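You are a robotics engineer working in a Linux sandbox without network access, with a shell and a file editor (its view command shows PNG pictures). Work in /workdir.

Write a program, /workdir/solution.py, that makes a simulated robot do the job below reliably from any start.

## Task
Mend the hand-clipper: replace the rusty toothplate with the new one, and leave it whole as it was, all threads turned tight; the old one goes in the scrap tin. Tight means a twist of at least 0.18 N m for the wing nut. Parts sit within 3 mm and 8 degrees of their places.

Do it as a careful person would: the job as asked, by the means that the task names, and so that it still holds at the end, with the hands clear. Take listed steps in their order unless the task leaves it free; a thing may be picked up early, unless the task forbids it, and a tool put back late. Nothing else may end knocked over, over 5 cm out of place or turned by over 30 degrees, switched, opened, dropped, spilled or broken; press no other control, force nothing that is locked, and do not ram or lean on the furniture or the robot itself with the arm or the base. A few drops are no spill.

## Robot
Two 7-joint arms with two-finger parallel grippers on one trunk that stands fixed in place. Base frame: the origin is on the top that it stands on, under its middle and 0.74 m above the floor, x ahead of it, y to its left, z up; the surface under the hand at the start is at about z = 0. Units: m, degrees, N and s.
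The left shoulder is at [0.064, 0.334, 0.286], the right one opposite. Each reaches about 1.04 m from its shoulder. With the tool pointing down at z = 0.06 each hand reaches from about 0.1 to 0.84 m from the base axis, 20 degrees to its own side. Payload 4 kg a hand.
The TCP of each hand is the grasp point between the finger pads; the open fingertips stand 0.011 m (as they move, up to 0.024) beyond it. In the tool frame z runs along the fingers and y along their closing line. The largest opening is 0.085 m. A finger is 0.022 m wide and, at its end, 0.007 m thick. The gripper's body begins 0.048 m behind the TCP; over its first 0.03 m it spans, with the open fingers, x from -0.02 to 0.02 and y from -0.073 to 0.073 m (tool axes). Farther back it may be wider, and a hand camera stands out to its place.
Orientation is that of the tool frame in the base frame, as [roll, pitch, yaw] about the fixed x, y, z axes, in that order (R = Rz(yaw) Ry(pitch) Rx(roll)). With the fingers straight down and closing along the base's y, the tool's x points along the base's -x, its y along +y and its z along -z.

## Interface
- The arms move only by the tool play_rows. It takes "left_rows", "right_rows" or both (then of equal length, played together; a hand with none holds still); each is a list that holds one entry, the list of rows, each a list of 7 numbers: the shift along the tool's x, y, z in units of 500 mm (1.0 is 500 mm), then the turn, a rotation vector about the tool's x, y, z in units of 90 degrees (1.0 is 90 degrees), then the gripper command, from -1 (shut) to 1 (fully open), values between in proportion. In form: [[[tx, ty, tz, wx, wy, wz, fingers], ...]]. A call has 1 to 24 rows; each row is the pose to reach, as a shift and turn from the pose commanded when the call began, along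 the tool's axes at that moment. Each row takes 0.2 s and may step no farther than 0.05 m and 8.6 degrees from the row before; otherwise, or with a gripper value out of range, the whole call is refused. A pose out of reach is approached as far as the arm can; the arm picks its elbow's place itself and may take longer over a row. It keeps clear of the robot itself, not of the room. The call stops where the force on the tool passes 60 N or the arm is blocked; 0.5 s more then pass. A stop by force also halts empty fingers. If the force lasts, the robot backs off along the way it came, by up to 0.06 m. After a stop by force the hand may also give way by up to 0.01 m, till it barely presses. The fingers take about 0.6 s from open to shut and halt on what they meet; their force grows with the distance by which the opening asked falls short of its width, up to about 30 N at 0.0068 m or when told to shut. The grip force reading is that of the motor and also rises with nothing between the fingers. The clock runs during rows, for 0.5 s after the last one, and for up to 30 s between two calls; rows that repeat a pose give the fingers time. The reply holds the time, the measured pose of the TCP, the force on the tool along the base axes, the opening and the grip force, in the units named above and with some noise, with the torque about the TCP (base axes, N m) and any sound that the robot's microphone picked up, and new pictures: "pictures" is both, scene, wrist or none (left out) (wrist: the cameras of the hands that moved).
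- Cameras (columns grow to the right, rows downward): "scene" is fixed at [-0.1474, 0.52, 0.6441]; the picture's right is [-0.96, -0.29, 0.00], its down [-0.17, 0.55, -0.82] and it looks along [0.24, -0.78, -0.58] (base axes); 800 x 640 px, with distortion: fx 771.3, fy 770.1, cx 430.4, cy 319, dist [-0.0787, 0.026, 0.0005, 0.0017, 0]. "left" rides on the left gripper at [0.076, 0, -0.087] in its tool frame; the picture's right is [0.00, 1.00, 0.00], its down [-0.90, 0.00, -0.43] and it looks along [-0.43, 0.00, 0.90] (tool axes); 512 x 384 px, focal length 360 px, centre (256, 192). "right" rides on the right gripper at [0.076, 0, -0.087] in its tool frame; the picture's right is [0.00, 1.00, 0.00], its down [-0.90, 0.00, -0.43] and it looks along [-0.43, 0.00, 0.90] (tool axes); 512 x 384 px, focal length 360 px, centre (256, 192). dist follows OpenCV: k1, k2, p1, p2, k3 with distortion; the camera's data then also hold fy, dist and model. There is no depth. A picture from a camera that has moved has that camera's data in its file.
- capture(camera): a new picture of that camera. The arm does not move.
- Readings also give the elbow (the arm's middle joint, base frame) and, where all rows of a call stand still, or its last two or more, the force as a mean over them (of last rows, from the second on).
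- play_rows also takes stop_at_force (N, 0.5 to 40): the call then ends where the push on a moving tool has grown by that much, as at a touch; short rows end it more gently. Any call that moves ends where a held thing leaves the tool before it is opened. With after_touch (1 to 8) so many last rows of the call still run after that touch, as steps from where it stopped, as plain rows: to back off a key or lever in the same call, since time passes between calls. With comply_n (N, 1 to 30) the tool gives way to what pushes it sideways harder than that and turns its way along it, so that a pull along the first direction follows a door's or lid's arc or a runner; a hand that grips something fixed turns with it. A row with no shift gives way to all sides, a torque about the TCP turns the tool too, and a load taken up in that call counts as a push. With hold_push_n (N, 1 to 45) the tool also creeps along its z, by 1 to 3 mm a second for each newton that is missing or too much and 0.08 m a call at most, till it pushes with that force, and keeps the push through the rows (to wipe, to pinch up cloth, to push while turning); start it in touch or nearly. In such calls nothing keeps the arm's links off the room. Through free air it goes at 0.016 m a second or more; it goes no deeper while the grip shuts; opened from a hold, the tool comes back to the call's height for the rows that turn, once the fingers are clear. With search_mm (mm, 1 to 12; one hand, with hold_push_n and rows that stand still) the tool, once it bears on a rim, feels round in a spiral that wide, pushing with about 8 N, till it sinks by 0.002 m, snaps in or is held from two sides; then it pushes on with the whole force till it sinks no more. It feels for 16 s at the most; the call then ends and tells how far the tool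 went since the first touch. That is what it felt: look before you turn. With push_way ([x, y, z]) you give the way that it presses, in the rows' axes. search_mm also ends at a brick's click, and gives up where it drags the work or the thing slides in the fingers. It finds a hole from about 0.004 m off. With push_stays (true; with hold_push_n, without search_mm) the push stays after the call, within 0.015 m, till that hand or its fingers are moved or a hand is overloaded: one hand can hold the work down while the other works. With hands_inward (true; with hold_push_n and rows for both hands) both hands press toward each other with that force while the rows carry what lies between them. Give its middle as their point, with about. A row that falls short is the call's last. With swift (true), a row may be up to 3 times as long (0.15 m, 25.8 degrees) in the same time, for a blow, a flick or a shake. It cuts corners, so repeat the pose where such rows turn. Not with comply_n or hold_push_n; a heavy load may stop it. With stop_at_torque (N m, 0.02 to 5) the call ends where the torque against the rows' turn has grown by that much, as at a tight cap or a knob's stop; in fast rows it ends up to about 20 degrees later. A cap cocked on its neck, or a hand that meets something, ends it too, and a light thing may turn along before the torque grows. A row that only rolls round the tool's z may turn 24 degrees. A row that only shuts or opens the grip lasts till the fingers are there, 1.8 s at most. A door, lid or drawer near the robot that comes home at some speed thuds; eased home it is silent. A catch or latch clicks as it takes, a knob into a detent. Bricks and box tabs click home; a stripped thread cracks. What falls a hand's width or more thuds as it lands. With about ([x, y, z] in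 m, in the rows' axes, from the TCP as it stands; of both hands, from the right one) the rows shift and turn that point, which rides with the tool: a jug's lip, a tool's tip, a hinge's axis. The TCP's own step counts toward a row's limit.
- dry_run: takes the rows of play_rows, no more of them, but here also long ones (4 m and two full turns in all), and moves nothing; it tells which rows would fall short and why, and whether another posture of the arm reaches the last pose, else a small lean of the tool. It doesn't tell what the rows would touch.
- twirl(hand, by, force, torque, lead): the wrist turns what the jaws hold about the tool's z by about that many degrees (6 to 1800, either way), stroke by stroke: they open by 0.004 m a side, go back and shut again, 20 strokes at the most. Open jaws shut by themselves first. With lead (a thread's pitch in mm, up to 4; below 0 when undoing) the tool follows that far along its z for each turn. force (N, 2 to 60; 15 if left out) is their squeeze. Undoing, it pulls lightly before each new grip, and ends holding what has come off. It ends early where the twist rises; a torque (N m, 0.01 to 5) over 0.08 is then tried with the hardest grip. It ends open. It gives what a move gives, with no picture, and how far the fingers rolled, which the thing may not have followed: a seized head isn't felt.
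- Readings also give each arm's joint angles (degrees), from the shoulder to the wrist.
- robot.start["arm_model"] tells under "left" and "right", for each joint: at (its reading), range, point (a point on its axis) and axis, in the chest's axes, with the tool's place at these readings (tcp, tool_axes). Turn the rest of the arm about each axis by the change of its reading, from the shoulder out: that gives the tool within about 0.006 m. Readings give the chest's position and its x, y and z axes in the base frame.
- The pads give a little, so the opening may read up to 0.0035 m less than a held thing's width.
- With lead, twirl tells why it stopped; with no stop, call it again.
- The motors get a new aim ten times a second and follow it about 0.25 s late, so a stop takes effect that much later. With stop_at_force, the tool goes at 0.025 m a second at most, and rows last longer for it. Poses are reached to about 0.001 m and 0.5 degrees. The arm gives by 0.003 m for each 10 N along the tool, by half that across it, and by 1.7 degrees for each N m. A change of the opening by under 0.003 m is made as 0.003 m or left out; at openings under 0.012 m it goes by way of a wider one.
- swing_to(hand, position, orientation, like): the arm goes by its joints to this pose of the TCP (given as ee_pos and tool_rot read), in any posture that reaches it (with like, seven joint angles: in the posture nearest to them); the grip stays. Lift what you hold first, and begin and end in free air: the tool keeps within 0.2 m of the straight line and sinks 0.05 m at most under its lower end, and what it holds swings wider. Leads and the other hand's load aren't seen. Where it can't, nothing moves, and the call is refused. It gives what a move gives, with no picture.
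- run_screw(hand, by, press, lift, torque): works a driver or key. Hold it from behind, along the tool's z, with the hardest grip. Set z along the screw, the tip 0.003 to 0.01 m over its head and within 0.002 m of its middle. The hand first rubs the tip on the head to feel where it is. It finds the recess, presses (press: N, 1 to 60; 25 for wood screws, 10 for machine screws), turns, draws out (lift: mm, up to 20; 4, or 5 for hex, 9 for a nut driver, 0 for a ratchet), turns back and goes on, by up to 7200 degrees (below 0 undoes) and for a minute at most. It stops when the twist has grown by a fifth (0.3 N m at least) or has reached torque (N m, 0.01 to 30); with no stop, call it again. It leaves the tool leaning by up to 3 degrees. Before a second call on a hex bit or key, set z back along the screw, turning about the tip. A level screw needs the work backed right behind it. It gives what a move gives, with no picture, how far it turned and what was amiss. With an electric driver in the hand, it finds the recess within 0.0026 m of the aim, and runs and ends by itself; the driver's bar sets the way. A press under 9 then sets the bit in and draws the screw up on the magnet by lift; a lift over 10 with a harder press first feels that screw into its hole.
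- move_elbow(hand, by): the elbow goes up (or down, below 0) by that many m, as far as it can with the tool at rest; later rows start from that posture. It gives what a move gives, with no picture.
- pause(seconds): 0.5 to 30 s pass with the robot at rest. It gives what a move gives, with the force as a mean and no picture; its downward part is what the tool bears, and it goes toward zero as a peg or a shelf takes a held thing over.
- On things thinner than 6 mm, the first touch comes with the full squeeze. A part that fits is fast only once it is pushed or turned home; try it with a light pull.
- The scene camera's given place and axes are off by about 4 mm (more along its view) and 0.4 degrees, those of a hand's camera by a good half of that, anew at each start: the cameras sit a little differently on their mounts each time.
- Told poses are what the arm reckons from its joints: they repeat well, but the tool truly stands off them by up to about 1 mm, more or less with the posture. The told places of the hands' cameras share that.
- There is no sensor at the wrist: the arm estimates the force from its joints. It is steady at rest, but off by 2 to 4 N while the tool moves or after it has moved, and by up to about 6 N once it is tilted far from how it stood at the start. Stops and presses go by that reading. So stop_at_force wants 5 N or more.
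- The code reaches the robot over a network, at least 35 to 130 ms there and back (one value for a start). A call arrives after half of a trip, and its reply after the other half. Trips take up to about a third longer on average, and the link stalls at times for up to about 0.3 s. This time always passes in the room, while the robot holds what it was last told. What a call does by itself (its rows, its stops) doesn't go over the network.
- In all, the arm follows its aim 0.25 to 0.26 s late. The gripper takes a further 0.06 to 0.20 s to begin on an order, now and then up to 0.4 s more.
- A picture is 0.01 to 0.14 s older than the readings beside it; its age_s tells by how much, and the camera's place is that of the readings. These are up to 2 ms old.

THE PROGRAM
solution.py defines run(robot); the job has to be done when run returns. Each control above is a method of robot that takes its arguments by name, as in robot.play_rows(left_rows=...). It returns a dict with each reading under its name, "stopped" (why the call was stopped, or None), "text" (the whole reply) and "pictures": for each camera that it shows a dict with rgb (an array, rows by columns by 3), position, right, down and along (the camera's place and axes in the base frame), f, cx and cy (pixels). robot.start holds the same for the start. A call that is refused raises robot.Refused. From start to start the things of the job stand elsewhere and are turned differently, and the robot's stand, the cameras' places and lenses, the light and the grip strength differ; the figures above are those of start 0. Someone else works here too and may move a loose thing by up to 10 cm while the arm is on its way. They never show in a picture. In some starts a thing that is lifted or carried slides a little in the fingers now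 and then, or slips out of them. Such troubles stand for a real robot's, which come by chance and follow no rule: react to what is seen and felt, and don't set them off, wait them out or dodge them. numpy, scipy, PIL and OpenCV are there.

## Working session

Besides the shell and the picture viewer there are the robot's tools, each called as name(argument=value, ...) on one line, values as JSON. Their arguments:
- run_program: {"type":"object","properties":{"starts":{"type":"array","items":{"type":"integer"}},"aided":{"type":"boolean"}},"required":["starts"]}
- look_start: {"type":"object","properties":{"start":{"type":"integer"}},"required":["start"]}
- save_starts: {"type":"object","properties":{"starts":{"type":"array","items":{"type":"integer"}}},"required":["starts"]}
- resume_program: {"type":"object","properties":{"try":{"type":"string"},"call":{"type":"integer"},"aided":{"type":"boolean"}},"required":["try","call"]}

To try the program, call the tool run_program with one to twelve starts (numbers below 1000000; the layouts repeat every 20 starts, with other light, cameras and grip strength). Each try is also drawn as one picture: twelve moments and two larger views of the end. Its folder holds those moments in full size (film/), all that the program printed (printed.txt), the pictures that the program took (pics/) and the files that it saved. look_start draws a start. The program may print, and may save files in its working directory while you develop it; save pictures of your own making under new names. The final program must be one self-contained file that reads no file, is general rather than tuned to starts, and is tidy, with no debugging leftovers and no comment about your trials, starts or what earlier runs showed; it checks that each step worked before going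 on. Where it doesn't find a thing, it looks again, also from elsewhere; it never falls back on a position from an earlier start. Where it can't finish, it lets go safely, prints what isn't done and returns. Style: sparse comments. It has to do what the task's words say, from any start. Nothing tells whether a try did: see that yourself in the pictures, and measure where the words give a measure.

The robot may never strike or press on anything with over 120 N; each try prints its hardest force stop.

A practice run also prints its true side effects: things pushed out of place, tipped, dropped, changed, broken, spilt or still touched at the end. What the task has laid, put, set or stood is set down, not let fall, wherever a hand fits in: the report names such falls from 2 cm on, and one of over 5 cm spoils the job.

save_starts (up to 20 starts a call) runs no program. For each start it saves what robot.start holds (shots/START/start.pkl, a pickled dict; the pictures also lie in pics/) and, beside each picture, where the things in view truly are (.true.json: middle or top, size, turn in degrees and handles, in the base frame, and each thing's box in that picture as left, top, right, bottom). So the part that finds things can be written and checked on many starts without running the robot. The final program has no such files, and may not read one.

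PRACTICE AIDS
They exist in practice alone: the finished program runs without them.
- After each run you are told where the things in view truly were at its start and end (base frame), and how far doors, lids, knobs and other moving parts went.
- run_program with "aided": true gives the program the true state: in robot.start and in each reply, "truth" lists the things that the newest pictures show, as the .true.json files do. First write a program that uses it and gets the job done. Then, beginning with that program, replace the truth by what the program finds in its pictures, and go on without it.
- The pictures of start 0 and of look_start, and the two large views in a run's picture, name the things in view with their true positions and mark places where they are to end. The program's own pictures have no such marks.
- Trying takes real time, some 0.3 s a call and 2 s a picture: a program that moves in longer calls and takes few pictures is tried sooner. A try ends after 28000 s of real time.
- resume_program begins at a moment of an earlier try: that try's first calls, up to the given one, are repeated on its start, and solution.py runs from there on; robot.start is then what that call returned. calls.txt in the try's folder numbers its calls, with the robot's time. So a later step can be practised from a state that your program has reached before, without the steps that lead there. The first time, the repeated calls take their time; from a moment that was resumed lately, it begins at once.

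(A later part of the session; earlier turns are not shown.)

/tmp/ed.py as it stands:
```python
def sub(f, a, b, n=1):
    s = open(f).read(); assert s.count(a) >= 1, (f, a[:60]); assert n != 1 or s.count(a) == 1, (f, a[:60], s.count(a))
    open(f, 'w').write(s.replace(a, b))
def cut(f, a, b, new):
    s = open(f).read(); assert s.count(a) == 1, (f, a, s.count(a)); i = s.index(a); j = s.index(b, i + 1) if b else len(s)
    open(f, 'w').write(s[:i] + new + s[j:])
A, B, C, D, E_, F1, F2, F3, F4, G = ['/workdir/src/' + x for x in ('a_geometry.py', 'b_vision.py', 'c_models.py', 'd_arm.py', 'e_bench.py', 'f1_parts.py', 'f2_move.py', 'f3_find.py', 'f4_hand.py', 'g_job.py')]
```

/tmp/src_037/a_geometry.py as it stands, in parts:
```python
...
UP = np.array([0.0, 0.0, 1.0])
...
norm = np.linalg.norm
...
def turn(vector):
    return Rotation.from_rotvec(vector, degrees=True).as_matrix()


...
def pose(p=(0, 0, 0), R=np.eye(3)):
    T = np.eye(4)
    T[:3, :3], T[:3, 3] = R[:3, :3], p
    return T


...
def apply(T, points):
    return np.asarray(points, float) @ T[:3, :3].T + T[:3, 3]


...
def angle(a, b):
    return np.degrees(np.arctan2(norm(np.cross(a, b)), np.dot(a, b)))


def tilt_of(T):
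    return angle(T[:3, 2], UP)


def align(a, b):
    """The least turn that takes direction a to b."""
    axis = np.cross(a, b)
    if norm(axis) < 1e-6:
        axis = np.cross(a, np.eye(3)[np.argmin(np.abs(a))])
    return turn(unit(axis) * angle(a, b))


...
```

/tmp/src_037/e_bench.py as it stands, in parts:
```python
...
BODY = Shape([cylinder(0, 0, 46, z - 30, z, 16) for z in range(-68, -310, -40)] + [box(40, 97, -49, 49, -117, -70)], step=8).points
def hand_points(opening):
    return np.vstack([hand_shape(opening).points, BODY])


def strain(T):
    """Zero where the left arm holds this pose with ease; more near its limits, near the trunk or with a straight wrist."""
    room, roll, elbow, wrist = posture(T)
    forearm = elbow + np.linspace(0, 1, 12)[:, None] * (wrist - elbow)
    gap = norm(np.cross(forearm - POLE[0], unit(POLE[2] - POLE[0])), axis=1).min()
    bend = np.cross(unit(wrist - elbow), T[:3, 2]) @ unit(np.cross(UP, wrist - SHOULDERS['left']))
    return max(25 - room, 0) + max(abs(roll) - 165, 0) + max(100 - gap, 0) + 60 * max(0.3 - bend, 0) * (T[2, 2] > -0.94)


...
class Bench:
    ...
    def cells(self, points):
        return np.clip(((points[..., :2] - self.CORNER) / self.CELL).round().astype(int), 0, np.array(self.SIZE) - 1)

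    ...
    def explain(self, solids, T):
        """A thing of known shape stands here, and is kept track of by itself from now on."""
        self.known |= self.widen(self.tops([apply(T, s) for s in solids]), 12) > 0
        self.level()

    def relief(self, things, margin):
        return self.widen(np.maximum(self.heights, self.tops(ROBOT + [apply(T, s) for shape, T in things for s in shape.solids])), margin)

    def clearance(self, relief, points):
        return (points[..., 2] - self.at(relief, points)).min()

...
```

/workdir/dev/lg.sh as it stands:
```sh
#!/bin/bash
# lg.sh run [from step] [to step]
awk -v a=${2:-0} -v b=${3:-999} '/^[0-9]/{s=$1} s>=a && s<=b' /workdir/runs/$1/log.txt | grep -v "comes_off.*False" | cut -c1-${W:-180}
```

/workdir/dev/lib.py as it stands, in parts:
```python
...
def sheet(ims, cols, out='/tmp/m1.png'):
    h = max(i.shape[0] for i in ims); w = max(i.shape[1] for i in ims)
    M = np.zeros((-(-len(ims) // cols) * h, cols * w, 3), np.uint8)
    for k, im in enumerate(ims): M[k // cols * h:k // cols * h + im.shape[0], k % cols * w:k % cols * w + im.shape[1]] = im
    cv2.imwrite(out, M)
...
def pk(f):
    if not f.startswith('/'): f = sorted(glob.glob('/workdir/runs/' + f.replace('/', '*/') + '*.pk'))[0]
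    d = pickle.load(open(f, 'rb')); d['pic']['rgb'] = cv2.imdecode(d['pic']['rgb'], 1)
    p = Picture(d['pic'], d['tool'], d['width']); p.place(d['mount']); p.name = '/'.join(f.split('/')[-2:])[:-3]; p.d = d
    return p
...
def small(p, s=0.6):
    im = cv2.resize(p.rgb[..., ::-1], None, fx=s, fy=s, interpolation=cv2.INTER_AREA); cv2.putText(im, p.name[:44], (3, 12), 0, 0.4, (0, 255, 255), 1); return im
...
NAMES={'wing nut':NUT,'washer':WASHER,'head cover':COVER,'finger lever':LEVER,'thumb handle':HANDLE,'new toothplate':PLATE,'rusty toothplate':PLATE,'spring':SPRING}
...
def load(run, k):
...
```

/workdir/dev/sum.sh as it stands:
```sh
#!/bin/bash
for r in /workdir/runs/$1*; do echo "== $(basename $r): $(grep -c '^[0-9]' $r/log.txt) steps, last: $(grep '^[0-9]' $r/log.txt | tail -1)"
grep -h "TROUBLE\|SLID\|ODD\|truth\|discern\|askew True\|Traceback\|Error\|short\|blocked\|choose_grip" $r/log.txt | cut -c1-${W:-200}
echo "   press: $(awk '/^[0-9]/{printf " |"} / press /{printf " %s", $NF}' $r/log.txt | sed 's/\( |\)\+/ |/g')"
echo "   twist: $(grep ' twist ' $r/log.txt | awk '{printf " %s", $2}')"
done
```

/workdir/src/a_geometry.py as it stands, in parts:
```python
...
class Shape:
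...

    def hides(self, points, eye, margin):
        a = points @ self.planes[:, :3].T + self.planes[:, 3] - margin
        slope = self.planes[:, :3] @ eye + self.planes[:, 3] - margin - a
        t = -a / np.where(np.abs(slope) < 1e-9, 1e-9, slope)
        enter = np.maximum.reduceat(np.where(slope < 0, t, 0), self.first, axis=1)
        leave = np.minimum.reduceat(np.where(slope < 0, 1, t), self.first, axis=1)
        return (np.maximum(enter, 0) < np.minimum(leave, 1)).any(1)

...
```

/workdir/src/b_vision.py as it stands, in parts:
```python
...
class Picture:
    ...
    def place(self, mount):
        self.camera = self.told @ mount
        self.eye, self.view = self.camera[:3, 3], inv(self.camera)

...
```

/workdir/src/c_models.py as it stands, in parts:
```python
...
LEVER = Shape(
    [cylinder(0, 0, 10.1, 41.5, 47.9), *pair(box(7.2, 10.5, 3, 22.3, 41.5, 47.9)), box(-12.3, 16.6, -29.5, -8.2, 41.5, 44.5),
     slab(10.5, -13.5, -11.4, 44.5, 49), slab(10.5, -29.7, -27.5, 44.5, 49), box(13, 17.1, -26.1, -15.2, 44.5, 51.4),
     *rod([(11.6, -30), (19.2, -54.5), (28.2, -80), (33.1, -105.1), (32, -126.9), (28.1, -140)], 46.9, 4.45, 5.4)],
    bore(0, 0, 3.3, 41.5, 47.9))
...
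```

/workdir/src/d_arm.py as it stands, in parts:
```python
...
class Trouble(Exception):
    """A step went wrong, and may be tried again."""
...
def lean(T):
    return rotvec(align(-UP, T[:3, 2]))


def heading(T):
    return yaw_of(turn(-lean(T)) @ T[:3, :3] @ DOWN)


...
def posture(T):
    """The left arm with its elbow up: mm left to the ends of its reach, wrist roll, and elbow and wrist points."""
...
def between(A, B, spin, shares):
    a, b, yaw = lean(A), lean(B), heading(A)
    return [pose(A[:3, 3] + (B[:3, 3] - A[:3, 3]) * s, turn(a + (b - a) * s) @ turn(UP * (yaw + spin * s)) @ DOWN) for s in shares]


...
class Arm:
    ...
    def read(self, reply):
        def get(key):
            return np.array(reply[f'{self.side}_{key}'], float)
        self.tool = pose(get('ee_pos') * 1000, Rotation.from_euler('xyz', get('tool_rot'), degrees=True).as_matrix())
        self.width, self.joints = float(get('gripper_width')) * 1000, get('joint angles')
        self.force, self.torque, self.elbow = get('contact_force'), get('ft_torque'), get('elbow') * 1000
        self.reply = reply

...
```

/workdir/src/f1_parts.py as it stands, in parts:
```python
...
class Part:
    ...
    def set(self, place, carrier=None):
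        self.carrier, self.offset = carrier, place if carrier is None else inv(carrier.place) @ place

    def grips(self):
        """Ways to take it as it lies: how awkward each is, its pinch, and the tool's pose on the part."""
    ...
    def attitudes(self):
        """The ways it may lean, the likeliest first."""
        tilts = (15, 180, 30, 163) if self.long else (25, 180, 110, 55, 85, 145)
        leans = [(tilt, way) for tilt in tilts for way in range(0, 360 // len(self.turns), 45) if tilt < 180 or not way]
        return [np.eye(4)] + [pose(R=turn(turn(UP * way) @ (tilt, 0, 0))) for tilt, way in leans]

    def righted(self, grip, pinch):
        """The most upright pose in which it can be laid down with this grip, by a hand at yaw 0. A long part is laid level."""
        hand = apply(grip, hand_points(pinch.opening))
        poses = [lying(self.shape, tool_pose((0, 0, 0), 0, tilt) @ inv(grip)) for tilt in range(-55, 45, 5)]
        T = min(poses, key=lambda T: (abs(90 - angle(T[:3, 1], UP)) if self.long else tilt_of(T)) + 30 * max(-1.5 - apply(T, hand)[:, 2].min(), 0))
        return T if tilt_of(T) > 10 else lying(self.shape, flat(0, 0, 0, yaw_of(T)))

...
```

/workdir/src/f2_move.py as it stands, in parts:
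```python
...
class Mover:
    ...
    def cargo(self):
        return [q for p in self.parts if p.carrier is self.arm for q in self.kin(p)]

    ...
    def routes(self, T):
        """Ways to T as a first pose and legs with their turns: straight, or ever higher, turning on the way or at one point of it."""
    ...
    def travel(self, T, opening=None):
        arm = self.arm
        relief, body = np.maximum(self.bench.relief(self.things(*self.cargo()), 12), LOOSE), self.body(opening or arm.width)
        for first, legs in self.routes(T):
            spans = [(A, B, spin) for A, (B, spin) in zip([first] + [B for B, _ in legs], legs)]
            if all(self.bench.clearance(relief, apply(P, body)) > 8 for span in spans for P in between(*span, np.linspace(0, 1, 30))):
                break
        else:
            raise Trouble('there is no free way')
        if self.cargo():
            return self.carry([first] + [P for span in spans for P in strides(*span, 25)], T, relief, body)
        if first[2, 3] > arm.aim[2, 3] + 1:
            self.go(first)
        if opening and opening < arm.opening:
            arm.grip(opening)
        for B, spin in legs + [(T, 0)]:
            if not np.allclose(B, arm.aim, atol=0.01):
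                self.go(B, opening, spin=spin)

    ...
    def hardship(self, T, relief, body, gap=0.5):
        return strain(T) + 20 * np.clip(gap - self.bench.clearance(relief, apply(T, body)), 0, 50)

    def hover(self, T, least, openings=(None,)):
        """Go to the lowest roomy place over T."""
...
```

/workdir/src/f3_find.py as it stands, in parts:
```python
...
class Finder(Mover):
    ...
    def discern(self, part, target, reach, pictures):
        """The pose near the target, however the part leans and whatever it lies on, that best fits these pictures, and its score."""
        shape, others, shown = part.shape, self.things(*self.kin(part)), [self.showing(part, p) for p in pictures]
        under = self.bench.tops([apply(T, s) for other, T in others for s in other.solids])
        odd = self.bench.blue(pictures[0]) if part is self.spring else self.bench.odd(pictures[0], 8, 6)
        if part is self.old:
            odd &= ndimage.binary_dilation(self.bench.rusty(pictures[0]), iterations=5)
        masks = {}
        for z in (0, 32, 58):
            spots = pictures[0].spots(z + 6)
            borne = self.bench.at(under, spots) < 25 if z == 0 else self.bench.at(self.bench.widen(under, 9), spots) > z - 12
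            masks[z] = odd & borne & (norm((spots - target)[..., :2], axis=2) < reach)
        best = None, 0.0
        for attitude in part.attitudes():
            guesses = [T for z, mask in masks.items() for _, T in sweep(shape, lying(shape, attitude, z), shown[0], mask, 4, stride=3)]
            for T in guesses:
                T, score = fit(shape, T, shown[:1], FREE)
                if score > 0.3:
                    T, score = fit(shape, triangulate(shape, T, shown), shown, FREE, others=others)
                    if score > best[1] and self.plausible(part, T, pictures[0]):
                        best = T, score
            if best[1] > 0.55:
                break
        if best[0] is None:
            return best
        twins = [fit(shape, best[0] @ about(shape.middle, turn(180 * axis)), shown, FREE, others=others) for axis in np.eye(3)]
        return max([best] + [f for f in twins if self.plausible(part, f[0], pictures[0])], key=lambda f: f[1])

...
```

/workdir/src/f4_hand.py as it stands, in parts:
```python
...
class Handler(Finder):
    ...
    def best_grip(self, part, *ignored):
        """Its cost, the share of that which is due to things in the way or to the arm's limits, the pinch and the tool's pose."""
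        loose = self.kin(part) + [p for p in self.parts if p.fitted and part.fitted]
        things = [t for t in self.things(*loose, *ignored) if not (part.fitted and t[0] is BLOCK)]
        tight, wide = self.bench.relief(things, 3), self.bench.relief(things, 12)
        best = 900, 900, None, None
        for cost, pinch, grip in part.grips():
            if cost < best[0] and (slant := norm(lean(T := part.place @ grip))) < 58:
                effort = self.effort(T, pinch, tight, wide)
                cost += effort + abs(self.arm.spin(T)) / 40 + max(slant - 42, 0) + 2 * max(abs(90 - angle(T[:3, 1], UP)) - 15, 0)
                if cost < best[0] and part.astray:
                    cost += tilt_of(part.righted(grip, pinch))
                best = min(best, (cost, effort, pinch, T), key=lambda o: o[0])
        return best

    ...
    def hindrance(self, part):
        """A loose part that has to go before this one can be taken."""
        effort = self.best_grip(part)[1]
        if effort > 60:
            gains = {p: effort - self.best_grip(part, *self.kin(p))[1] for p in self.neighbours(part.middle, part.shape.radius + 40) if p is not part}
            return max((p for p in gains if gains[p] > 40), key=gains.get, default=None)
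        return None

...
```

```bash
cd /workdir; dev/sum.sh 04
```

```text
== 040_start90: 10 steps, last: 39 take off the spring | call 584 t 901 cpu 5
   TROUBLE Trouble('the spring was not between the fingers') call 526 at (139.6 -38.8 106.7 y-38.4 t179.8) lution.py", line 1254, in shut
   TROUBLE Trouble('the spring was not between the fingers') call 544 at (140.9 -40.2 107.0 y88.8 t179.9) lution.py", line 1254, in shut
   TROUBLE Trouble('the spring was not between the fingers') call 556 at (141.0 -39.2 106.7 y88.3 t179.8) lution.py", line 1254, in shut
   TROUBLE Slipped('it slipped out of the fingers') call 565 at (140.9 -39.6 76.5 y178.2 t179.9) olution.py", line 564, in play
   truth []
   TROUBLE Trouble('the spring was not between the fingers') call 582 at (141.8 -39.5 107.2 y-38.9 t179.8) lution.py", line 1254, in shut
   TROUBLE Trouble('the spring is not where it was') call 587 at (141.2 -39.7 121.7 y-69.3 t179.7) olution.py", line 991, in miss
   press:  | -1.79 |
   twist: 
== 041_start85: 13 steps, last: 22 find the finger lever | call 307 t 484 cpu 16
      discern #34 finger lever [304.67 -63.33   8.  ] 100.16195977802212 score 0.61 cpu 4 [315.1  -97.05   6.85] yaw 8 tilt 2 ([0.315, -0.096, 0.005], 8.0, 0, [0.0, 0.01])
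      discern #38 spring [200.34 -73.23   8.  ] 27.481185841096995 score 0.57 cpu 0 [199.01 -72.8    7.32] yaw -169 tilt 7 ([0.198, -0.073, 0.006], 10.0, 115, [-0.002, 0.014])
   TROUBLE Slipped('it slipped out of the fingers') call 304 at (293.2 -138.5 103.2 y112.5 t179.9) olution.py", line 564, in play
   truth [('finger lever', [0.315, -0.097, 0.016], -69.0, 90, [-0.027, 0.058])]
      discern #64 finger lever [313.54 -94.24   8.  ] 100.16195977802212 score 0.00 cpu 107 ([0.315, -0.097, 0.016], -69.0, 90, [-0.027, 0.058])
      discern #67 finger lever [ 289.2  -151.05   20.  ] 130 score 0.00 cpu 249 ([0.315, -0.097, 0.016], -69.0, 90, [-0.027, 0.058])
      discern #78 finger lever [ 318.41 -105.58    8.  ] 100.16195977802212 score 0.00 cpu 181 ([0.315, -0.097, 0.016], -69.0, 90, [-0.027, 0.058])
      discern #81 finger lever [292.55 -38.44   8.  ] 100.16195977802212 score 0.32 cpu 82 [ 328.13 -108.24    9.03] yaw -175 tilt 11 ([0.315, -0.097, 0.016], -69.0, 90, [-0.027, 0.058])
      discern #84 finger lever [501.15  32.48   8.  ] 100.16195977802212 score 0.00 cpu 32 ([0.315, -0.097, 0.016], -69.0, 90, [-0.027, 0.058])
      discern #87 finger lever [ 240.55 -210.31   30.  ] 130 score 0.24 cpu 228 [ 332.82 -119.29    7.35] yaw 6 tilt 173 ([0.315, -0.097, 0.016], -69.0, 90, [-0.027, 0.058])
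      discern #90 finger lever [221.31 108.51  -0.  ] 80 score 0.00 cpu 173 ([0.315, -0.097, 0.016], -69.0, 90, [-0.027, 0.058])
   TROUBLE Trouble('the finger lever is not to be seen') call 386 at (200.5 102.9 116.8 y141.0 t179.8) ion.py", line 1166, in recover
   press:  | -0.01 -0.01 | 0.02 0.02 |
   twist: 
== 042_start80: 12 steps, last: 30 pick up the spring | call 388 t 679 cpu 120
      discern #54 finger lever [311.24  37.31   8.  ] 100.16195977802212 score 0.52 cpu 103 [316.17  14.71   7.21] yaw 7 tilt 2 ([0.317, 0.016, 0.005], 7.0, 0, [0.0, 0.01])
      discern #58 spring [298.67  51.73   9.  ] 130 score 0.00 cpu 0
      discern #69 spring [200.   329.88   8.  ] 27.481185841096995 score 0.60 cpu 0 [198.94 329.26   7.02] yaw -165 tilt 0 ([0.199, 0.33, 0.006], 14.0, 102, [-0.001, 0.013])
   t639 choose_grip #78 spring (204.8 310.0 -45.2 y-161.3 t0.0) w85.3 (195.3 328.4 29.1 y-161.3 t168.0)   pinch 12 lean [-3.84 11.37  0.  ]
      play {} short at [197.3 206.   83.7] goal [195.27 328.42  74.12] F [0.9 2.2 1. ] tq [-0.19  0.1  -0.09] q7 -101.5 []
   TROUBLE Trouble('the arm did not get where it was sent') call 370 at (197.3 206.0 83.7 y-179.9 t170.7) "solution.py", line 886, in go
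   t650 choose_grip #78 spring (204.8 310.0 -45.2 y-161.3 t0.0) w85.3 (195.3 328.4 29.1 y-161.3 t168.0)   pinch 12 lean [-3.84 11.37  0.  ]
      play {} short at [197.  259.  108.9] goal [195.27 328.42  74.12] F [-1.1 -0.1  1. ] tq [-0.02 -0.05 -0.13] q7 -106.9 []
   TROUBLE Trouble('the arm did not get where it was sent') call 374 at (197.0 259.0 108.9 y-172.3 t169.3) "solution.py", line 886, in go
   t659 choose_grip #78 spring (204.8 310.0 -45.2 y-161.3 t0.0) w85.3 (195.3 328.4 29.1 y-161.3 t168.0)   pinch 12 lean [-3.84 11.37  0.  ]
      play {} short at [196.6 283.4 114.4] goal [195.27 328.42  74.12] F [ 0.8  0.9 -0.6] tq [-0.11  0.24 -0.09] q7 -75.0 []
   TROUBLE Trouble('the arm did not get where it was sent') call 378 at (196.6 283.4 114.4 y-169.4 t168.9) "solution.py", line 886, in go
   t667 choose_grip #78 spring (204.8 310.0 -45.2 y-161.3 t0.0) w85.3 (195.3 328.4 29.1 y-161.3 t168.0)   pinch 12 lean [-3.84 11.37  0.  ]
      play {} short at [195.8 297.8 114.8] goal [195.27 328.42  74.12] F [-0.8  0.9  1.2] tq [-0.1  -0.06  0.03] q7 -63.3 []
   TROUBLE Trouble('the arm did not get where it was sent') call 382 at (195.8 297.8 114.8 y-168.5 t168.7) "solution.py", line 886, in go
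   t674 choose_grip #78 spring (204.8 310.0 -45.2 y-161.3 t0.0) w85.3 (195.3 328.4 29.1 y-161.3 t168.0)   pinch 12 lean [-3.84 11.37  0.  ]
      play {} short at [196.7 308.8 114.2] goal [195.27 328.42  74.12] F [0.  0.5 0.7] tq [ 0.09  0.02 -0.07] q7 -58.2 []
   TROUBLE Trouble('the arm did not get where it was sent') call 386 at (196.7 308.8 114.2 y-165.7 t168.6) "solution.py", line 886, in go
   t681 choose_grip #78 spring (204.8 310.0 -45.2 y-161.3 t0.0) w85.3 (195.3 328.4 29.1 y-161.3 t168.0)   pinch 12 lean [-3.84 11.37  0.  ]
      play {} short at [196.6 315.4 113.5] goal [195.27 328.42  74.12] F [1.5 0.3 0.9] tq [-0.08  0.31 -0.08] q7 -49.1 []
   TROUBLE Trouble('the arm did not get where it was sent') call 390 at (196.6 315.4 113.5 y-162.1 t168.2) "solution.py", line 886, in go
   press:  | -0.17 |
   twist: 
```

```bash
cd /workdir; for r in runs/0[23]*; do [ -f $r/log.txt ] && awk -v r=$(basename $r) '/^[0-9]/{s=$0} /TROUBLE Slipped/{print r, s, $0}' $r/log.txt; done | sed 's/TROUBLE Slipped(//; s/| call [0-9]* t//; s/cpu [0-9]*//' | cut -c1-150; ls -d runs/0[23]* | wc -l
```

```text
021_start39 20 lay the new toothplate aside  442     'it slipped out of the fingers') call 280 at (136.9 -7.9 62.1 y178.9 t167.9) olution.py", line 52
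023_start23     'test') call 223 at (300.3 -226.0 116.7 y-90.2 t179.9) 
024_start23     'test') call 219 at (300.6 -226.6 117.3 y-0.1 t179.9) 
024_start23 22 lay the head cover aside  517     'test') call 332 at (343.3 -255.7 101.7 y179.6 t179.8) 
024_start23 25 lay the wing nut aside  595     'test') call 391 at (317.2 -234.9 87.1 y6.7 t178.9) 
024_start23 28 lay the washer aside  663     'test') call 438 at (235.7 -263.6 100.1 y90.3 t179.9) 
024_start23 32 find the new toothplate  756     'test') call 502 at (336.1 -272.9 95.5 y-142.1 t179.9) 
024_start23 44 find the spring  1314     'test') call 910 at (281.4 -246.7 111.4 y-75.2 t179.5) 
025_start23     'test') call 223 at (336.3 -272.8 96.0 y37.6 t179.9) 
026_start23 13 lay the finger lever aside  347     'test') call 244 at (282.1 -247.2 111.2 y15.1 t179.6) 
030_start47 20 put on the head cover  531     'it slipped out of the fingers') call 339 at (291.0 -116.7 120.6 y152.0 t179.4) olution.py", line 556, i
032_start54 5 take off the head cover  249     'it slipped out of the fingers') call 133 at (289.9 -164.8 94.3 y-90.3 t179.7) olution.py", line 556, i
032_start54 10 lay the finger lever aside  366     'it slipped out of the fingers') call 192 at (267.1 -263.3 121.7 y50.6 t179.8) olution.py", line 55
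034_start63 12 put the rusty toothplate in the tin  334     'it slipped out of the fingers') call 196 at (277.4 16.6 124.3 y-36.8 t179.6) olution.py",
034_start63 22 lay the finger lever aside  698     'it slipped out of the fingers') call 404 at (150.3 -143.6 34.3 y-122.4 t178.3) olution.py", line 5
034_start63 27 put on the head cover  797     'it slipped out of the fingers') call 462 at (403.4 -209.5 121.0 y-179.6 t179.7) olution.py", line 556, 
035_start62 10 take off the thumb handle  327     'it slipped out of the fingers') call 196 at (124.2 -111.4 108.3 y162.4 t179.9) olution.py", line 55
035_start64 15 pick up the thumb handle  386     'it slipped out of the fingers') call 253 at (396.2 71.6 38.2 y0.0 t180.0) olution.py", line 556, in 
035_start69 10 lay the thumb handle aside  313     'it slipped out of the fingers') call 177 at (141.1 -195.7 36.6 y-90.2 t178.3) olution.py", line 55
035_start71 4 lay the washer aside  234     'it slipped out of the fingers') call 110 at (139.0 -212.8 122.2 y88.8 t179.9) olution.py", line 556, in p
035_start71 9 lay the finger lever aside  305     'it slipped out of the fingers') call 165 at (350.7 -57.4 121.5 y-163.0 t179.4) olution.py", line 55
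035_start73 23 put on the head cover  591     'it slipped out of the fingers') call 364 at (116.6 -149.7 122.4 y-90.7 t179.8) olution.py", line 556, i
037_start80 18 put on the finger lever  476     'it slipped out of the fingers') call 268 at (298.2 -17.8 63.4 y107.4 t179.9) olution.py", line 561, i
037_start84 14 put on the new toothplate  352     'it slipped out of the fingers') call 205 at (200.9 -68.8 92.8 y-77.6 t179.6) olution.py", line 561,
037_start85 6 lay the head cover aside  253     'it slipped out of the fingers') call 130 at (357.0 -150.2 61.3 y-143.0 t179.8) olution.py", line 561,
037_start85 9 lay the finger lever aside  310     'it slipped out of the fingers') call 163 at (310.6 -66.9 64.3 y-162.0 t179.9) olution.py", line 561
037_start90 8 lay the finger lever aside  294     'it slipped out of the fingers') call 149 at (202.6 -151.2 81.5 y43.1 t179.6) olution.py", line 561,
65
```

```bash
cd /workdir; dev/lg.sh 040_start90 | cut -c1-170 | head -50; dev/lg.sh 041_start85 21 21 | cut -c1-170
```

```text
30 pick up the spring | call 469 t 761 cpu 1
   t774 spot #91 spring (267.7 -139.2 -44.8 y140.2 t0.0) w84.8 True  score 0.67
   t786 pick #92 spring (264.5 -137.2 -33.4 y139.6 t0.1) w11.6 None  score 0.36
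31 lay the spring aside | call 483 t 786 cpu 4
   t789 parking #92 spring (264.2 -136.8 -33.9 y139.6 t0.2) w11.6 (258.7 -191.6 -45.2 y139.6 t0.0)  
      regard #93 spring still 0.32 slid 0.36 d [0.04 0.01 0.37] [-0.01 -0.03  0.02]  true-est [1.1 0.2 1. ] tilt 177
      play {'stop_at_force': 5} touch at [ 280.7 -183.1   25.4] goal [ 281.38 -182.7    11.8 ] F [ 1.3  0.9 -0.7] tq [0.06 0.08 0.07] q7 154.0 []
   t796 set_down #93 spring (258.7 -191.6 -45.2 y139.6 t0.0) w24.4 None  
   t797 spot #94 spring (259.4 -192.0 -45.2 y140.0 t0.0) w24.4 True  score 0.56
32 pick up the spring | call 491 t 797 cpu 4
   t801 spot #95 spring (260.3 -190.8 -45.2 y140.4 t0.0) w85.2 True  score 0.70
   t807 pick #96 spring (261.0 -191.8 -33.0 y141.7 t0.2) w24.0 None  score 0.58
33 put on the spring | call 499 t 807 cpu 4
      block 0.71 [0.17 0.45] -0.09
      regard #97 spring still 0.45 slid 0.50 d [-0.69  0.03  1.7 ] [-0.11 -1.27  0.05]  true-est [-0.2 -0.7  0.4] tilt 180
      block 0.72 [-0.   -0.02] -0.00
      regard #98 spring still 0.47 slid 0.51 d [-0.68  0.01  1.55] [-0.13 -1.14  0.08]  true-est [ 0.2 -0.7  0.4] tilt 180
      play {'stop_at_force': 5} None at [140.1 -35.5  76.7] goal [139.62 -35.53  77.09] F [0.7 1.2 0. ] tq [-0.01 -0.01  0.05] q7 36.1 []
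      play {'stop_at_force': 5} None at [139.9 -35.8  75.3] goal [139.62 -35.53  75.09] F [-0.1  0.6  1.1] tq [0.04 0.04 0.05] q7 36.3 []
   t817 press #98  w24.0 -1.79  
   t820 spot #99 spring (139.3 -58.9 -0.0 y178.4 t0.0) w85.2 True  score 0.55
34 take off the spring | call 512 t 820 cpu 5
   t824 spot #100 spring (139.3 -59.5 -0.0 y178.1 t0.0) w60.4 True  score 0.56
   TROUBLE Trouble('the spring was not between the fingers') call 526 at (139.6 -38.8 106.7 y-38.4 t179.8) lution.py", line 1254, in shut
      play {'stop_at_force': 20} None at [139.7 -39.1 135. ] goal [139.95 -39.06 135.  ] F [0.  2.1 0. ] tq [-0.11  0.09  0.09] q7 20.2 []
35 take off the spring | call 528 t 838 cpu 5
   t840 spot #101 spring (140.8 -60.3 -0.0 y178.6 t0.0) w60.0 True  score 0.56
   TROUBLE Trouble('the spring was not between the fingers') call 544 at (140.9 -40.2 107.0 y88.8 t179.9) lution.py", line 1254, in shut
      play {'stop_at_force': 20} None at [141.1 -39.9 135.2] goal [141.25 -39.77 135.  ] F [ 1.   0.9 -0.8] tq [-0.05  0.09 -0.12] q7 20.5 []
36 take off the spring | call 546 t 858 cpu 5
   t860 spot #102 spring (140.6 -59.9 -0.0 y178.1 t0.0) w84.8 True  score 0.56
   TROUBLE Trouble('the spring was not between the fingers') call 556 at (141.0 -39.2 106.7 y88.3 t179.8) lution.py", line 1254, in shut
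      play {'stop_at_force': 20} None at [141.1 -39.4 134.9] goal [141.23 -39.39 135.  ] F [1.2 1.4 0.1] tq [-0.04  0.08  0.04] q7 21.3 []
37 take off the spring | call 558 t 871 cpu 5
   t874 spot #103 spring (140.1 -60.0 -0.0 y177.9 t0.0) w84.8 True  score 0.58
   TROUBLE Slipped('it slipped out of the fingers') call 565 at (140.9 -39.6 76.5 y178.2 t179.9) olution.py", line 564, in play
      play {'stop_at_force': 20} None at [140.8 -39.5 135.3] goal [140.9 -39.6 135. ] F [ 1.3  1.9 -0.2] tq [-0.14  0.03  0.  ] q7 20.4 []
   truth []
38 take off the spring | call 568 t 883 cpu 5
   t886 spot #105 spring (140.9 -60.3 -0.0 y178.3 t0.0) w84.8 True  score 0.58
   TROUBLE Trouble('the spring was not between the fingers') call 582 at (141.8 -39.5 107.2 y-38.9 t179.8) lution.py", line 1254, in shut
      play {'stop_at_force': 20} None at [141.9 -39.5 135.9] goal [141.48 -39.77 135.  ] F [ 0.6  2.  -1. ] tq [-0.13  0.05 -0.04] q7 21.4 []
39 take off the spring | call 584 t 901 cpu 5
   t903 spot #106 spring (140.9 -60.3 -0.0 y178.3 t0.0) w84.8 False  score 0.19
   TROUBLE Trouble('the spring is not where it was') call 587 at (141.2 -39.7 121.7 y-69.3 t179.7) olution.py", line 991, in miss
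      play {'stop_at_force': 20} None at [141.4 -40.1 135.6] goal [141.48 -39.77 135.  ] F [-0.4  1.5 -1.3] tq [-0.01 -0.05  0.  ] q7 21.2 []
21 put on the finger lever | call 302 t 478 cpu 16
   TROUBLE Slipped('it slipped out of the fingers') call 304 at (293.2 -138.5 103.2 y112.5 t179.9) olution.py", line 564, in play
      play {'stop_at_force': 20} None at [ 293.1 -138.4  135.6] goal [ 293.2 -138.5  135. ] F [-0.4  0.1  0.7] tq [-0.05 -0.12 -0.27] q7 -165.6 []
   truth [('finger lever', [0.315, -0.097, 0.016], -69.0, 90, [-0.027, 0.058])]
```

```bash
cd /workdir; cat > /tmp/v.py <<'P'
exec(open('/workdir/dev/lib.py').read())
sheet([small(pk('041_start85/%03d'%k),1) for k in (62,63,64)]+[small(pk('042_start80/%03d'%k),1) for k in (67,68,69)],3)
P
python /tmp/v.py
```

```text
(no output)
```

View /tmp/m1.png

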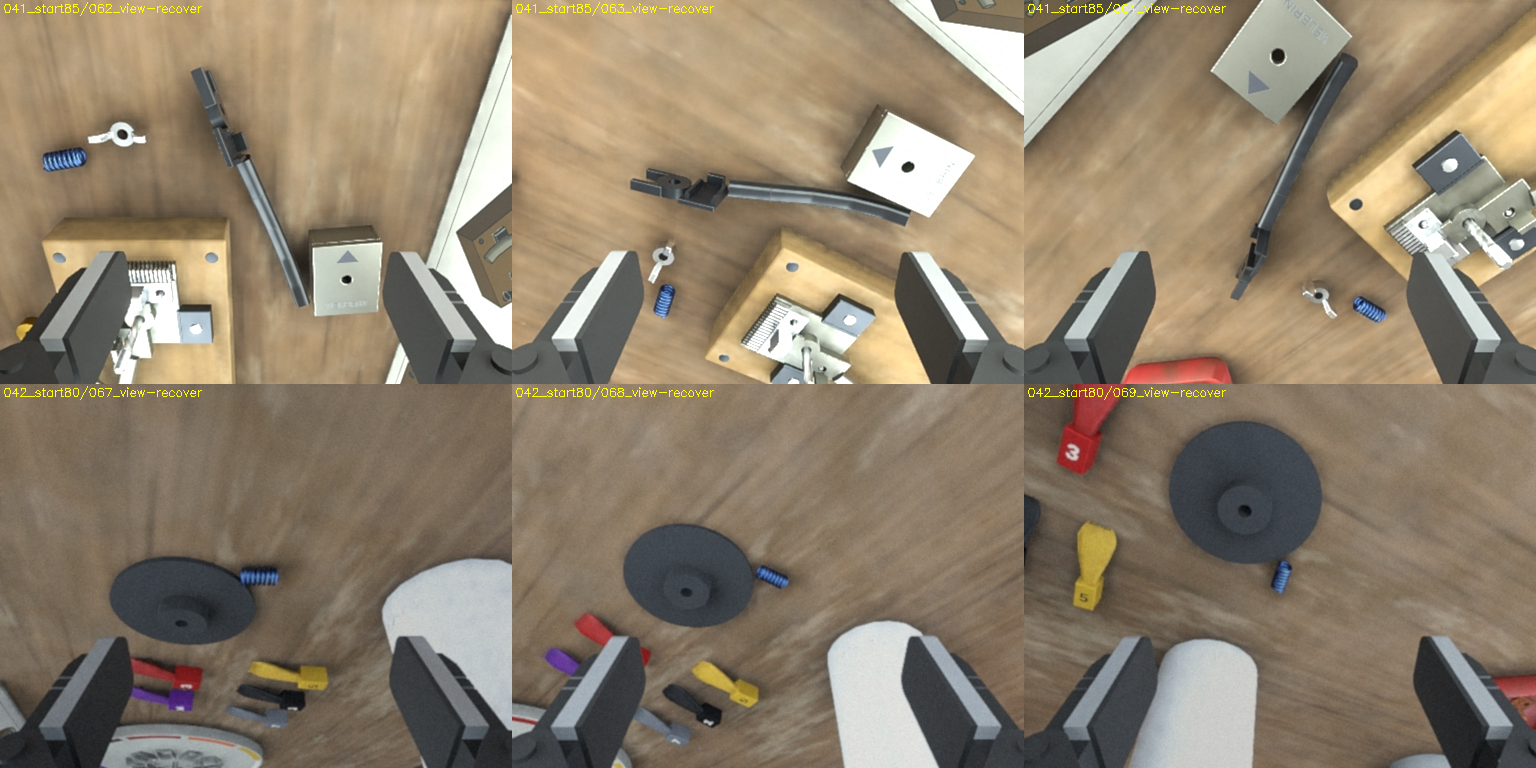

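```bash
cd /workdir; cat > /tmp/v.py <<'P'
exec(open('/workdir/dev/lib.py').read())
def rests(shape):
    hulls=[ConvexHull(s) for s in shape.solids]
    centre=np.average([s.mean(0) for s in shape.solids],0,[h.volume for h in hulls])
    planes=ConvexHull(shape.corners).equations
    feet=centre-planes[:,:3]*(planes[:,:3]@centre+planes[:,3])[:,None]
    stable=(feet@planes[:,:3].T+planes[:,3]).max(1)<0.05
    out=[]
    for n,h in sorted(zip(planes[stable,:3].tolist(),-(planes[stable,:3]@centre+planes[stable,3])),key=lambda o:o[1]):
        if all(angle(np.array(n),m)>12 for m,_ in out): out.append((np.array(n),h))
    return centre,out
for k,s in NAMES.items():
    c,o=rests(s); print(k,c.round(),[(n.round(2).tolist(),round(h,1)) for n,h in o][:9],len(o))
job=load('042_start80',25); part=job.spring
things=job.things(part); tight,wide=job.bench.relief(things,3),job.bench.relief(things,12); R=[]
for cost,pinch,grip in part.grips():
    T=part.place@grip
    if norm(lean(T))<58: R.append((cost,job.hardship(T,tight,hand_points(pinch.opening))-strain(T),job.hardship(T,wide,BODY,8)-strain(T),strain(T),posture(T)[0],pinch.width,*lean(T)[:2],heading(T)))
R=np.array(R); print(R[np.argsort(R[:,0]+R[:,1]+R[:,2]+2*R[:,3])][:8].round())
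R=R[R[:,4]>0]; print(R[np.argsort(R[:,0]+R[:,1]+R[:,2]+2*R[:,3])][:8].round())
i=job.bench.cells(part.middle); print(job.bench.heights[i[0]-8:i[0]+30:2,i[1]-16:i[1]+24:2].astype(int))
P
python /tmp/v.py
```

```text
wing nut [-0. -0. 77.] [([0.0, 0.0, -1.0], np.float64(7.0)), ([-0.13, -0.99, 0.0], np.float64(7.1)), ([-0.13, 0.99, -0.0], np.float64(7.1)), ([0.13, -0.99, -0.0], np.float64(7.1)), ([0.13, 0.99, 0.0], np.float64(7.1)), ([0.0, -0.88, 0.47], np.float64(7.2)), ([-0.0, 0.88, 0.47], np.float64(7.2)), ([0.12, -0.94, 0.31], np.float64(7.4)), ([0.12, 0.94, 0.31], np.float64(7.4))] 16
washer [-0. -0. 66.] [([-0.0, 0.0, 1.0], np.float64(3.9)), ([0.0, 0.0, -1.0], np.float64(3.9)), ([0.13, -0.99, -0.0], np.float64(10.1)), ([-0.13, -0.99, 0.0], np.float64(10.1)), ([-0.38, -0.92, 0.0], np.float64(10.1)), ([-0.99, -0.13, -0.0], np.float64(10.1)), ([0.99, -0.13, 0.0], np.float64(10.1)), ([0.38, -0.92, 0.0], np.float64(10.1)), ([0.38, 0.92, -0.0], np.float64(10.1))] 26
head cover [-0.  1. 55.] [([0.0, 0.0, 1.0], np.float64(6.8)), ([-0.0, -0.0, -1.0], np.float64(15.2)), ([-1.0, -0.0, -0.0], np.float64(21.5)), ([1.0, 0.0, 0.0], np.float64(21.5)), ([0.0, 1.0, 0.0], np.float64(26.1)), ([-0.0, -1.0, 0.0], np.float64(30.8))] 6
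finger lever [ 16. -54.  46.] [([0.0, 0.0, -1.0], np.float64(4.4)), ([0.0, 0.0, 1.0], np.float64(6.4)), ([0.96, 0.2, -0.22], np.float64(10.5)), ([0.89, 0.2, 0.41], np.float64(10.6)), ([0.98, 0.21, -0.0], np.float64(10.6)), ([-0.93, -0.32, -0.18], np.float64(19.6))] 6
thumb handle [-17. -58.  40.] [([0.0, -0.0, -1.0], np.float64(4.7)), ([0.51, -0.09, 0.86], np.float64(8.9)), ([0.0, -0.05, 1.0], np.float64(10.1)), ([0.97, -0.23, -0.0], np.float64(14.2))] 4
new toothplate [-0. 20. 39.] [([-0.0, -0.0, -1.0], np.float64(3.6)), ([-0.0, 0.75, 0.66], np.float64(9.3)), ([0.0, -0.93, 0.36], np.float64(9.9)), ([0.0, 0.0, 1.0], np.float64(10.4)), ([0.59, -0.0, 0.81], np.float64(11.8)), ([-0.59, -0.0, 0.81], np.float64(11.8))] 6
rusty toothplate [-0. 20. 39.] [([-0.0, -0.0, -1.0], np.float64(3.6)), ([-0.0, 0.75, 0.66], np.float64(9.3)), ([0.0, -0.93, 0.36], np.float64(9.9)), ([0.0, 0.0, 1.0], np.float64(10.4)), ([0.59, -0.0, 0.81], np.float64(11.8)), ([-0.59, -0.0, 0.81], np.float64(11.8))] 6
spring [ -0. -21.  50.] [([-0.0, -0.2, 0.98], np.float64(5.2)), ([0.0, -0.98, 0.2], np.float64(5.2)), ([0.0, -0.83, 0.56], np.float64(5.2)), ([0.0, 0.2, -0.98], np.float64(5.2)), ([-0.0, -0.2, -0.98], np.float64(5.2)), ([-0.0, -0.98, -0.2], np.float64(5.2)), ([0.0, 0.56, 0.83], np.float64(5.2)), ([0.0, -0.56, -0.83], np.float64(5.2)), ([-0.0, -0.83, -0.56], np.float64(5.2))] 18
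[[  78.    0.   35.   68.  -43.   12.   -4.   11. -161.]
 [  72.   36.   74.   68.  -43.   12.   -4.   11. -161.]
 [  72.    0.    0.  130. -105.   12.    0.   -0. -161.]
 [  78.    0.    0.  130. -105.   12.    0.   -0. -161.]
 [  72.   37.    0.  131. -106.   12.    0.   -0. -161.]
 [  78.  165.   52.   64.  -39.   12.   -4.   11. -161.]
 [  72.   95.  133.   70.  -45.   12.   -4.   11. -161.]
 [  66.  172.   91.   65.  -40.   12.   -4.   11. -161.]]
[[  78.  718.    0.   15.   86.   24.   45.   15.  -71.]
 [  78.  479.  300.    6.   19.   12.   -8.   23. -161.]
 [  78.  479.  300.   19.   19.   12.   -8.   23.   19.]
 [  78.  512.  332.    3.   22.   12.   -8.   23. -161.]
 [  72.  516.  336.    7.   18.   12.   -8.   23. -161.]
 [  78.  863.    0.    2.   23.   24.   34.   12.  109.]
 [  78.  512.  332.   16.   22.   12.   -8.   23.   19.]
 [  72.  484.  391.    9.   16.   12.   -8.   23. -161.]]
[[ 0  0  0  0  0  0  0  0  0  0  0  0  0  0  0  0  0  0  0  0]
 [ 0  0  0  0  0  0  0  0  0  0  0  0  0  0  0  0  0  0  0  0]
 [ 0  0  0  0  0  0  0  0  0  0  0  0  0  0  0  0  0  0  0  0]
 [ 0  0  0  0  0  0  0  0  0  0  0  0  0  0  0 10 10 10 10  0]
 [ 0  0  0  0  0  0  0  0  0  0  0  0  0 10 20 20 20 20 20 10]
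 [ 0  0  0  0  0  0  0  0  0  0  0  0 20 20 20 30 30 20 20 20]
 [ 0  0  0  0  0  0  0  0  0  0  0  0 20 30 30 30 30 30 20 20]
 [ 0  0  0  0  0  0  0  0  0  0  0  0 30 30 40 40 30 30 30 20]
 [ 0  0  0  0  0  0  0  0  0  0  0 50 30 40 40 40 40 30 30 30]
 [ 0  0  0  0  0  0  0  0  0  0 50 50 40 50 40 40 40 30 30 30]
 [ 0  0  0  0  0  0  0  0  0 20 30 50 50 50 40 40 40 30 30 30]
 [ 0  0  0  0  0  0  0  0  0 20 30 40 80 50 40 40 40 30 30 30]
 [ 0  0  0  0  0  0  0  0  0 20 30 50 50 50 40 40 40 30 30 30]
 [ 0  0  0  0  0  0  0  0  0  0 40 50 50 80 40 40 40 30 30 30]
 [ 0  0  0  0  0  0  0  0  0  0 30 50 50 80 70 70 40 30 30 30]
 [ 0  0  0  0  0  0  0  0  0  0  0 50 70 80 70 70 60 60 30 20]
 [ 0  0  0  0  0  0  0  0  0  0  0 50 70 80 70 70 60 50 50 20]
 [ 0  0  0  0  0  0  0  0  0  0  0  0 60 80 70 70 60 50 40 40]
 [ 0  0  0  0  0  0  0  0  0  0  0  0  0 80 70 60 50 50 40 30]]
```

```bash
cd /workdir; cat > /tmp/e1.py <<'P'
exec(open('/tmp/ed.py').read())
sub(A, '''    def hides(self, points, eye, margin):''', '''    def rests(self):
        """Its downward directions when it lies still on a level top, the steadiest first."""
        centre = np.average([s.mean(0) for s in self.solids], 0, [ConvexHull(s).volume for s in self.solids])
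        planes = ConvexHull(self.corners).equations
        normals, heights = planes[:, :3], -planes @ (*centre, 1)
        stable = ((normals * heights[:, None]) @ normals.T - heights).max(1) < 0.05
        return [normals[i] for i in np.argsort(heights) if stable[i]]

    def hides(self, points, eye, margin):''')
cut(F1, "        tilts = (15, 180, 30, 163) if self.long", "    def righted", '''        tilts, downs = (15, 30, 163) if self.long else (25, 110, 55, 85, 145), []
        leans = [turn(turn(UP * way) @ (tilt, 0, 0)) @ -UP for tilt in tilts for way in range(0, 360, 45)]
        for down in [-UP] + self.shape.rests() + leans:
            if all(angle(turn(UP * yaw) @ down, other) > 10 for yaw in self.turns for other in downs):
                downs.append(down)
        return [pose(R=align(down, -UP)) for down in downs]

''')
sub(F3, "            if best[1] > 0.55:\n", "            if best[1] > (0.48 if part.long else 0.55):\n")
sub(E_, "return max(25 - room, 0) + max(abs(roll)", "return max(25 - room, 0) + 40 * max(-12 - room, 0) + max(abs(roll)")
sub(F4, "best = 900, 900, None, None", "best = 1200, 1200, None, None")
cut(F2, "        for first, legs in self.routes(T):", "        if self.cargo():", '''        room, best = min(posture(arm.aim)[0], posture(T)[0], 0) - 10, None
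        for first, legs in self.routes(T):
            spans = [(A, B, spin) for A, (B, spin) in zip([first] + [B for B, _ in legs], legs)]
            poses = [P for span in spans for P in between(*span, np.linspace(0, 1, 30))]
            if all(self.bench.clearance(relief, apply(P, body)) > 8 for P in poses):
                reached = all(posture(P)[0] > room for P in poses)
                if reached or not best:
                    best = first, legs, spans
                if reached:
                    break
        if not best:
            raise Trouble('there is no free way')
        first, legs, spans = best
''')
P
python /tmp/e1.py; cat > /tmp/v.py <<'P'
exec(open('/workdir/dev/lib.py').read())
job=load('041_start85',22)
for p in job.parts: print(p.name,len(p.attitudes()),end='; ')
d=pickle.load(open('/workdir/runs/041_start85/discern064.dc','rb')); P=[pk('041_start85/%03d'%k) for k in (62,63,64)]
t=time.time(); T,s=job.discern(job.lever,d['target'],d['reach'],P); print(s,apply(T,LEVER.middle),tilt_of(T),time.time()-t)
job.lever.set(T); job.lever.lost=False; job.lever.astray=True; job.bench.explain(LEVER.solids,T)
t=time.time(); r=job.best_grip(job.lever); print(r[:2],r[2].tip,lean(r[3]),r[3][:3,3],job.hindrance(job.lever),time.time()-t)
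job=load('042_start80',25); r=job.best_grip(job.spring); print(r[:2],r[2].width,lean(r[3])); job.hover(r[3],45,(85,60,24)); print([round(posture(P)[0]) for P in job.path], job.path[-1][:3,3])
P
python /tmp/v.py; python dev/dry.py 037_start8{1,2,3,4,6,8,9} 037_start9{1,9}
```

```text
wing nut 27; washer 10; head cover 42; finger lever 31; spring 24; thumb handle 28; rusty toothplate 43; new toothplate 43; 0.5140480183433218 [315.77 -97.87  15.77] 91.83385689227161 21.98435926437378
(np.float64(166.26702932965253), np.float64(0.0)) [ 17.2 -48.   46.9] [ 0. -0.  0.] [311.86 -88.48  30.39] None 0.15430569648742676
(np.float64(831.4962993621591), np.float64(747.4637355445132)) 24 [45.48 15.36  0.  ]
[159, 177, 194, 212, 231, 228, 209, 190, 171, 152, 133, 115, 97, 79] [205.24 308.66  89.26]
037_start81 steps 26 troubles 0 gap 36 lay the thumb handle aside | top [119, 118, 120, 118, 118, 122, 118, 118, 124, 138, 130] strain 8 cpu 20
037_start82 steps 28 troubles 0 gap 17 put on the wing nut | top [125, 118, 160, 206, 168, 65, 122, 168, 202, 158, 138, 130] strain 417 cpu 14
037_start83 steps 26 troubles 0 gap 55 pick up the thumb handle | top [119, 118, 120, 118, 118, 122, 118, 118, 124, 138, 130] strain 10 cpu 20
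037_start84 steps 26 troubles 0 gap 46 take off the rusty toothplate | top [119, 118, 120, 118, 118, 122, 118, 118, 124, 138, 130] strain 11 cpu 11
037_start86 steps 26 troubles 0 gap 81 put on the finger lever | top [119, 118, 120, 118, 118, 122, 118, 118, 124, 138, 130] strain 6 cpu 16
037_start88 steps 28 troubles 0 gap 33 put on the thumb handle | top [119, 118, 120, 118, 118, 158, 122, 118, 118, 124, 138, 130] strain 10 cpu 15
037_start89 steps 28 troubles 0 gap 40 pick up the head cover | top [119, 118, 120, 118, 118, 158, 122, 118, 118, 124, 138, 130] strain 14 cpu 11
037_start91 steps 26 troubles 0 gap 42 pick up the finger lever | top [119, 118, 120, 118, 118, 122, 118, 118, 124, 138, 130] strain 14 cpu 18
037_start99 steps 28 troubles 0 gap 30 lay the washer aside | top [119, 118, 120, 118, 118, 62, 122, 118, 118, 124, 138, 130] strain 14 cpu 20
```

```bash
cd /workdir; python dev/dry.py 037_start82 | cut -c1-150; grep -B4 -A2 "short" runs/037_start82/log.txt | cut -c1-170
```

```text
0 unscrew the wing nut True 56 147 0 [140. -65.  93.] tilt 0 lean [ 0. -0.  0.] h 180
1 lay the wing nut aside True 20 125 0 [224.  40.   9.] tilt 0 lean [ 0. -0.  0.] h 180
2 take off the washer True 22 133 0 [140. -65.  86.] tilt 0 lean [ 0. -0.  0.] h 180
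3 lay the washer aside True 32 118 0 [140.  28.   4.] tilt 0 lean [ 0. -0.  0.] h 180
4 take off the head cover True 61 117 0 [140. -67.  85.] tilt 0 lean [ 0. -0.  0.] h 90
5 lay the head cover aside True 21 160 0 [296.  88.  11.] tilt 0 lean [ 0. -0.  0.] h 90
6 take off the finger lever True 24 155 13 [ 152. -125.   87.] tilt 0 lean [ 0. -0.  0.] h -73
7 lay the finger lever aside True 40 206 15 [344. 172.   5.] tilt 0 lean [ 0. -0.  0.] h -73
8 take off the thumb handle True 38 108 14 [ 122. -131.   90.] tilt 0 lean [ 0. -0.  0.] h -107
9 lay the thumb handle aside True 24 168 0 [416. 208.   8.] tilt 0 lean [ 0. -0.  0.] h -77
10 take off the rusty toothplate True 61 110 14 [140. -44.  52.] tilt 0 lean [ 0. -0.  0.] h 90
11 put the rusty toothplate in the tin True 55 148 0 [224.  40.   9.] tilt 0 lean [0. 0. 0.] h 90
12 pick up the new toothplate True 121 134 34 [ 59. 217.  19.] tilt 0 lean [21. -6.  0.] h 75
13 lay the new toothplate aside True 165 65 417 [332. 316.   7.] tilt 0 lean [21.  6.  0.] h 105
14 pick up the new toothplate True 213 75 0 [332. 316.  19.] tilt 0 lean [0. 0. 0.] h 105
15 put on the new toothplate True 53 122 10 [140. -44.  42.] tilt 0 lean [ 0. -0.  0.] h -90
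16 pick up the thumb handle True 56 111 0 [416. 208.  20.] tilt 0 lean [0. 0. 0.] h -77
17 put on the thumb handle True 19 168 0 [ 122. -131.   43.] tilt 0 lean [ 0. -0.  0.] h -107
18 pick up the finger lever True 39 111 14 [344. 172.  17.] tilt 0 lean [0. 0. 0.] h -73
19 put on the finger lever True 42 202 15 [ 152. -125.   47.] tilt 0 lean [ 0. -0.  0.] h -73
20 pick up the head cover True 23 160 13 [296.  88.  23.] tilt 0 lean [0. 0. 0.] h 90
21 put on the head cover True 24 158 0 [140. -67.  51.] tilt 0 lean [ 0. -0.  0.] h 90
22 pick up the washer True 64 122 0 [140.  28.  16.] tilt 0 lean [0. 0. 0.] h 90
23 put on the washer True 74 138 0 [140. -65.  66.] tilt 0 lean [ 0. -0.  0.] h 90
24 pick up the wing nut True 20 138 0 [224.  40.  21.] tilt 0 lean [0. 0. 0.] h 180
25 put on the wing nut True 17 130 0 [140. -65.  82.] tilt 0 lean [ 0. -0.  0.] h -0
26 tighten the wing nut True 94 145 0 [140. -65.  79.] tilt 0 lean [ 0. -0.  0.] h -0
27 look the work over True 109 186 0 [140. -65.  79.] tilt 0 lean [0. 0. 0.] h 90
037_start82 steps 28 troubles 0 gap 17 put on the wing nut | top [125, 118, 160, 206, 168, 65, 122, 168, 202, 158, 138, 130] strain 417 cpu 14
13 pick up the new toothplate | call 202 t 403 cpu 54
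   t406 choose_grip #38 new toothplate (64.7 237.1 -35.0 y165.2 t0.0) w85.2 (57.6 210.4 32.1 y75.2 t158.0)   pinch 11.6 lean [21.27 -5.63  0.  ]
   t409 spot #39 new toothplate (66.0 238.6 -35.0 y164.0 t0.0) w85.2 True  score 0.64
   t409 choose_grip #39 new toothplate (66.0 238.6 -35.0 y164.0 t0.0) w85.2 (58.4 212.1 32.1 y74.0 t158.0)   pinch 11.6 lean [21.15 -6.06  0.  ]
      play {} short at [ 58.  210.9  32.4] goal [ 58.38 212.05  32.1 ] F [-1.2 -0.3  1.4] tq [-0.25 -0.3   0.07] q7 -84.8 []
   t424 pick #40 new toothplate (66.6 240.2 -22.9 y163.9 t0.1) w12.0 None  score 0.39
14 lay the new toothplate aside | call 217 t 424 cpu 57
```

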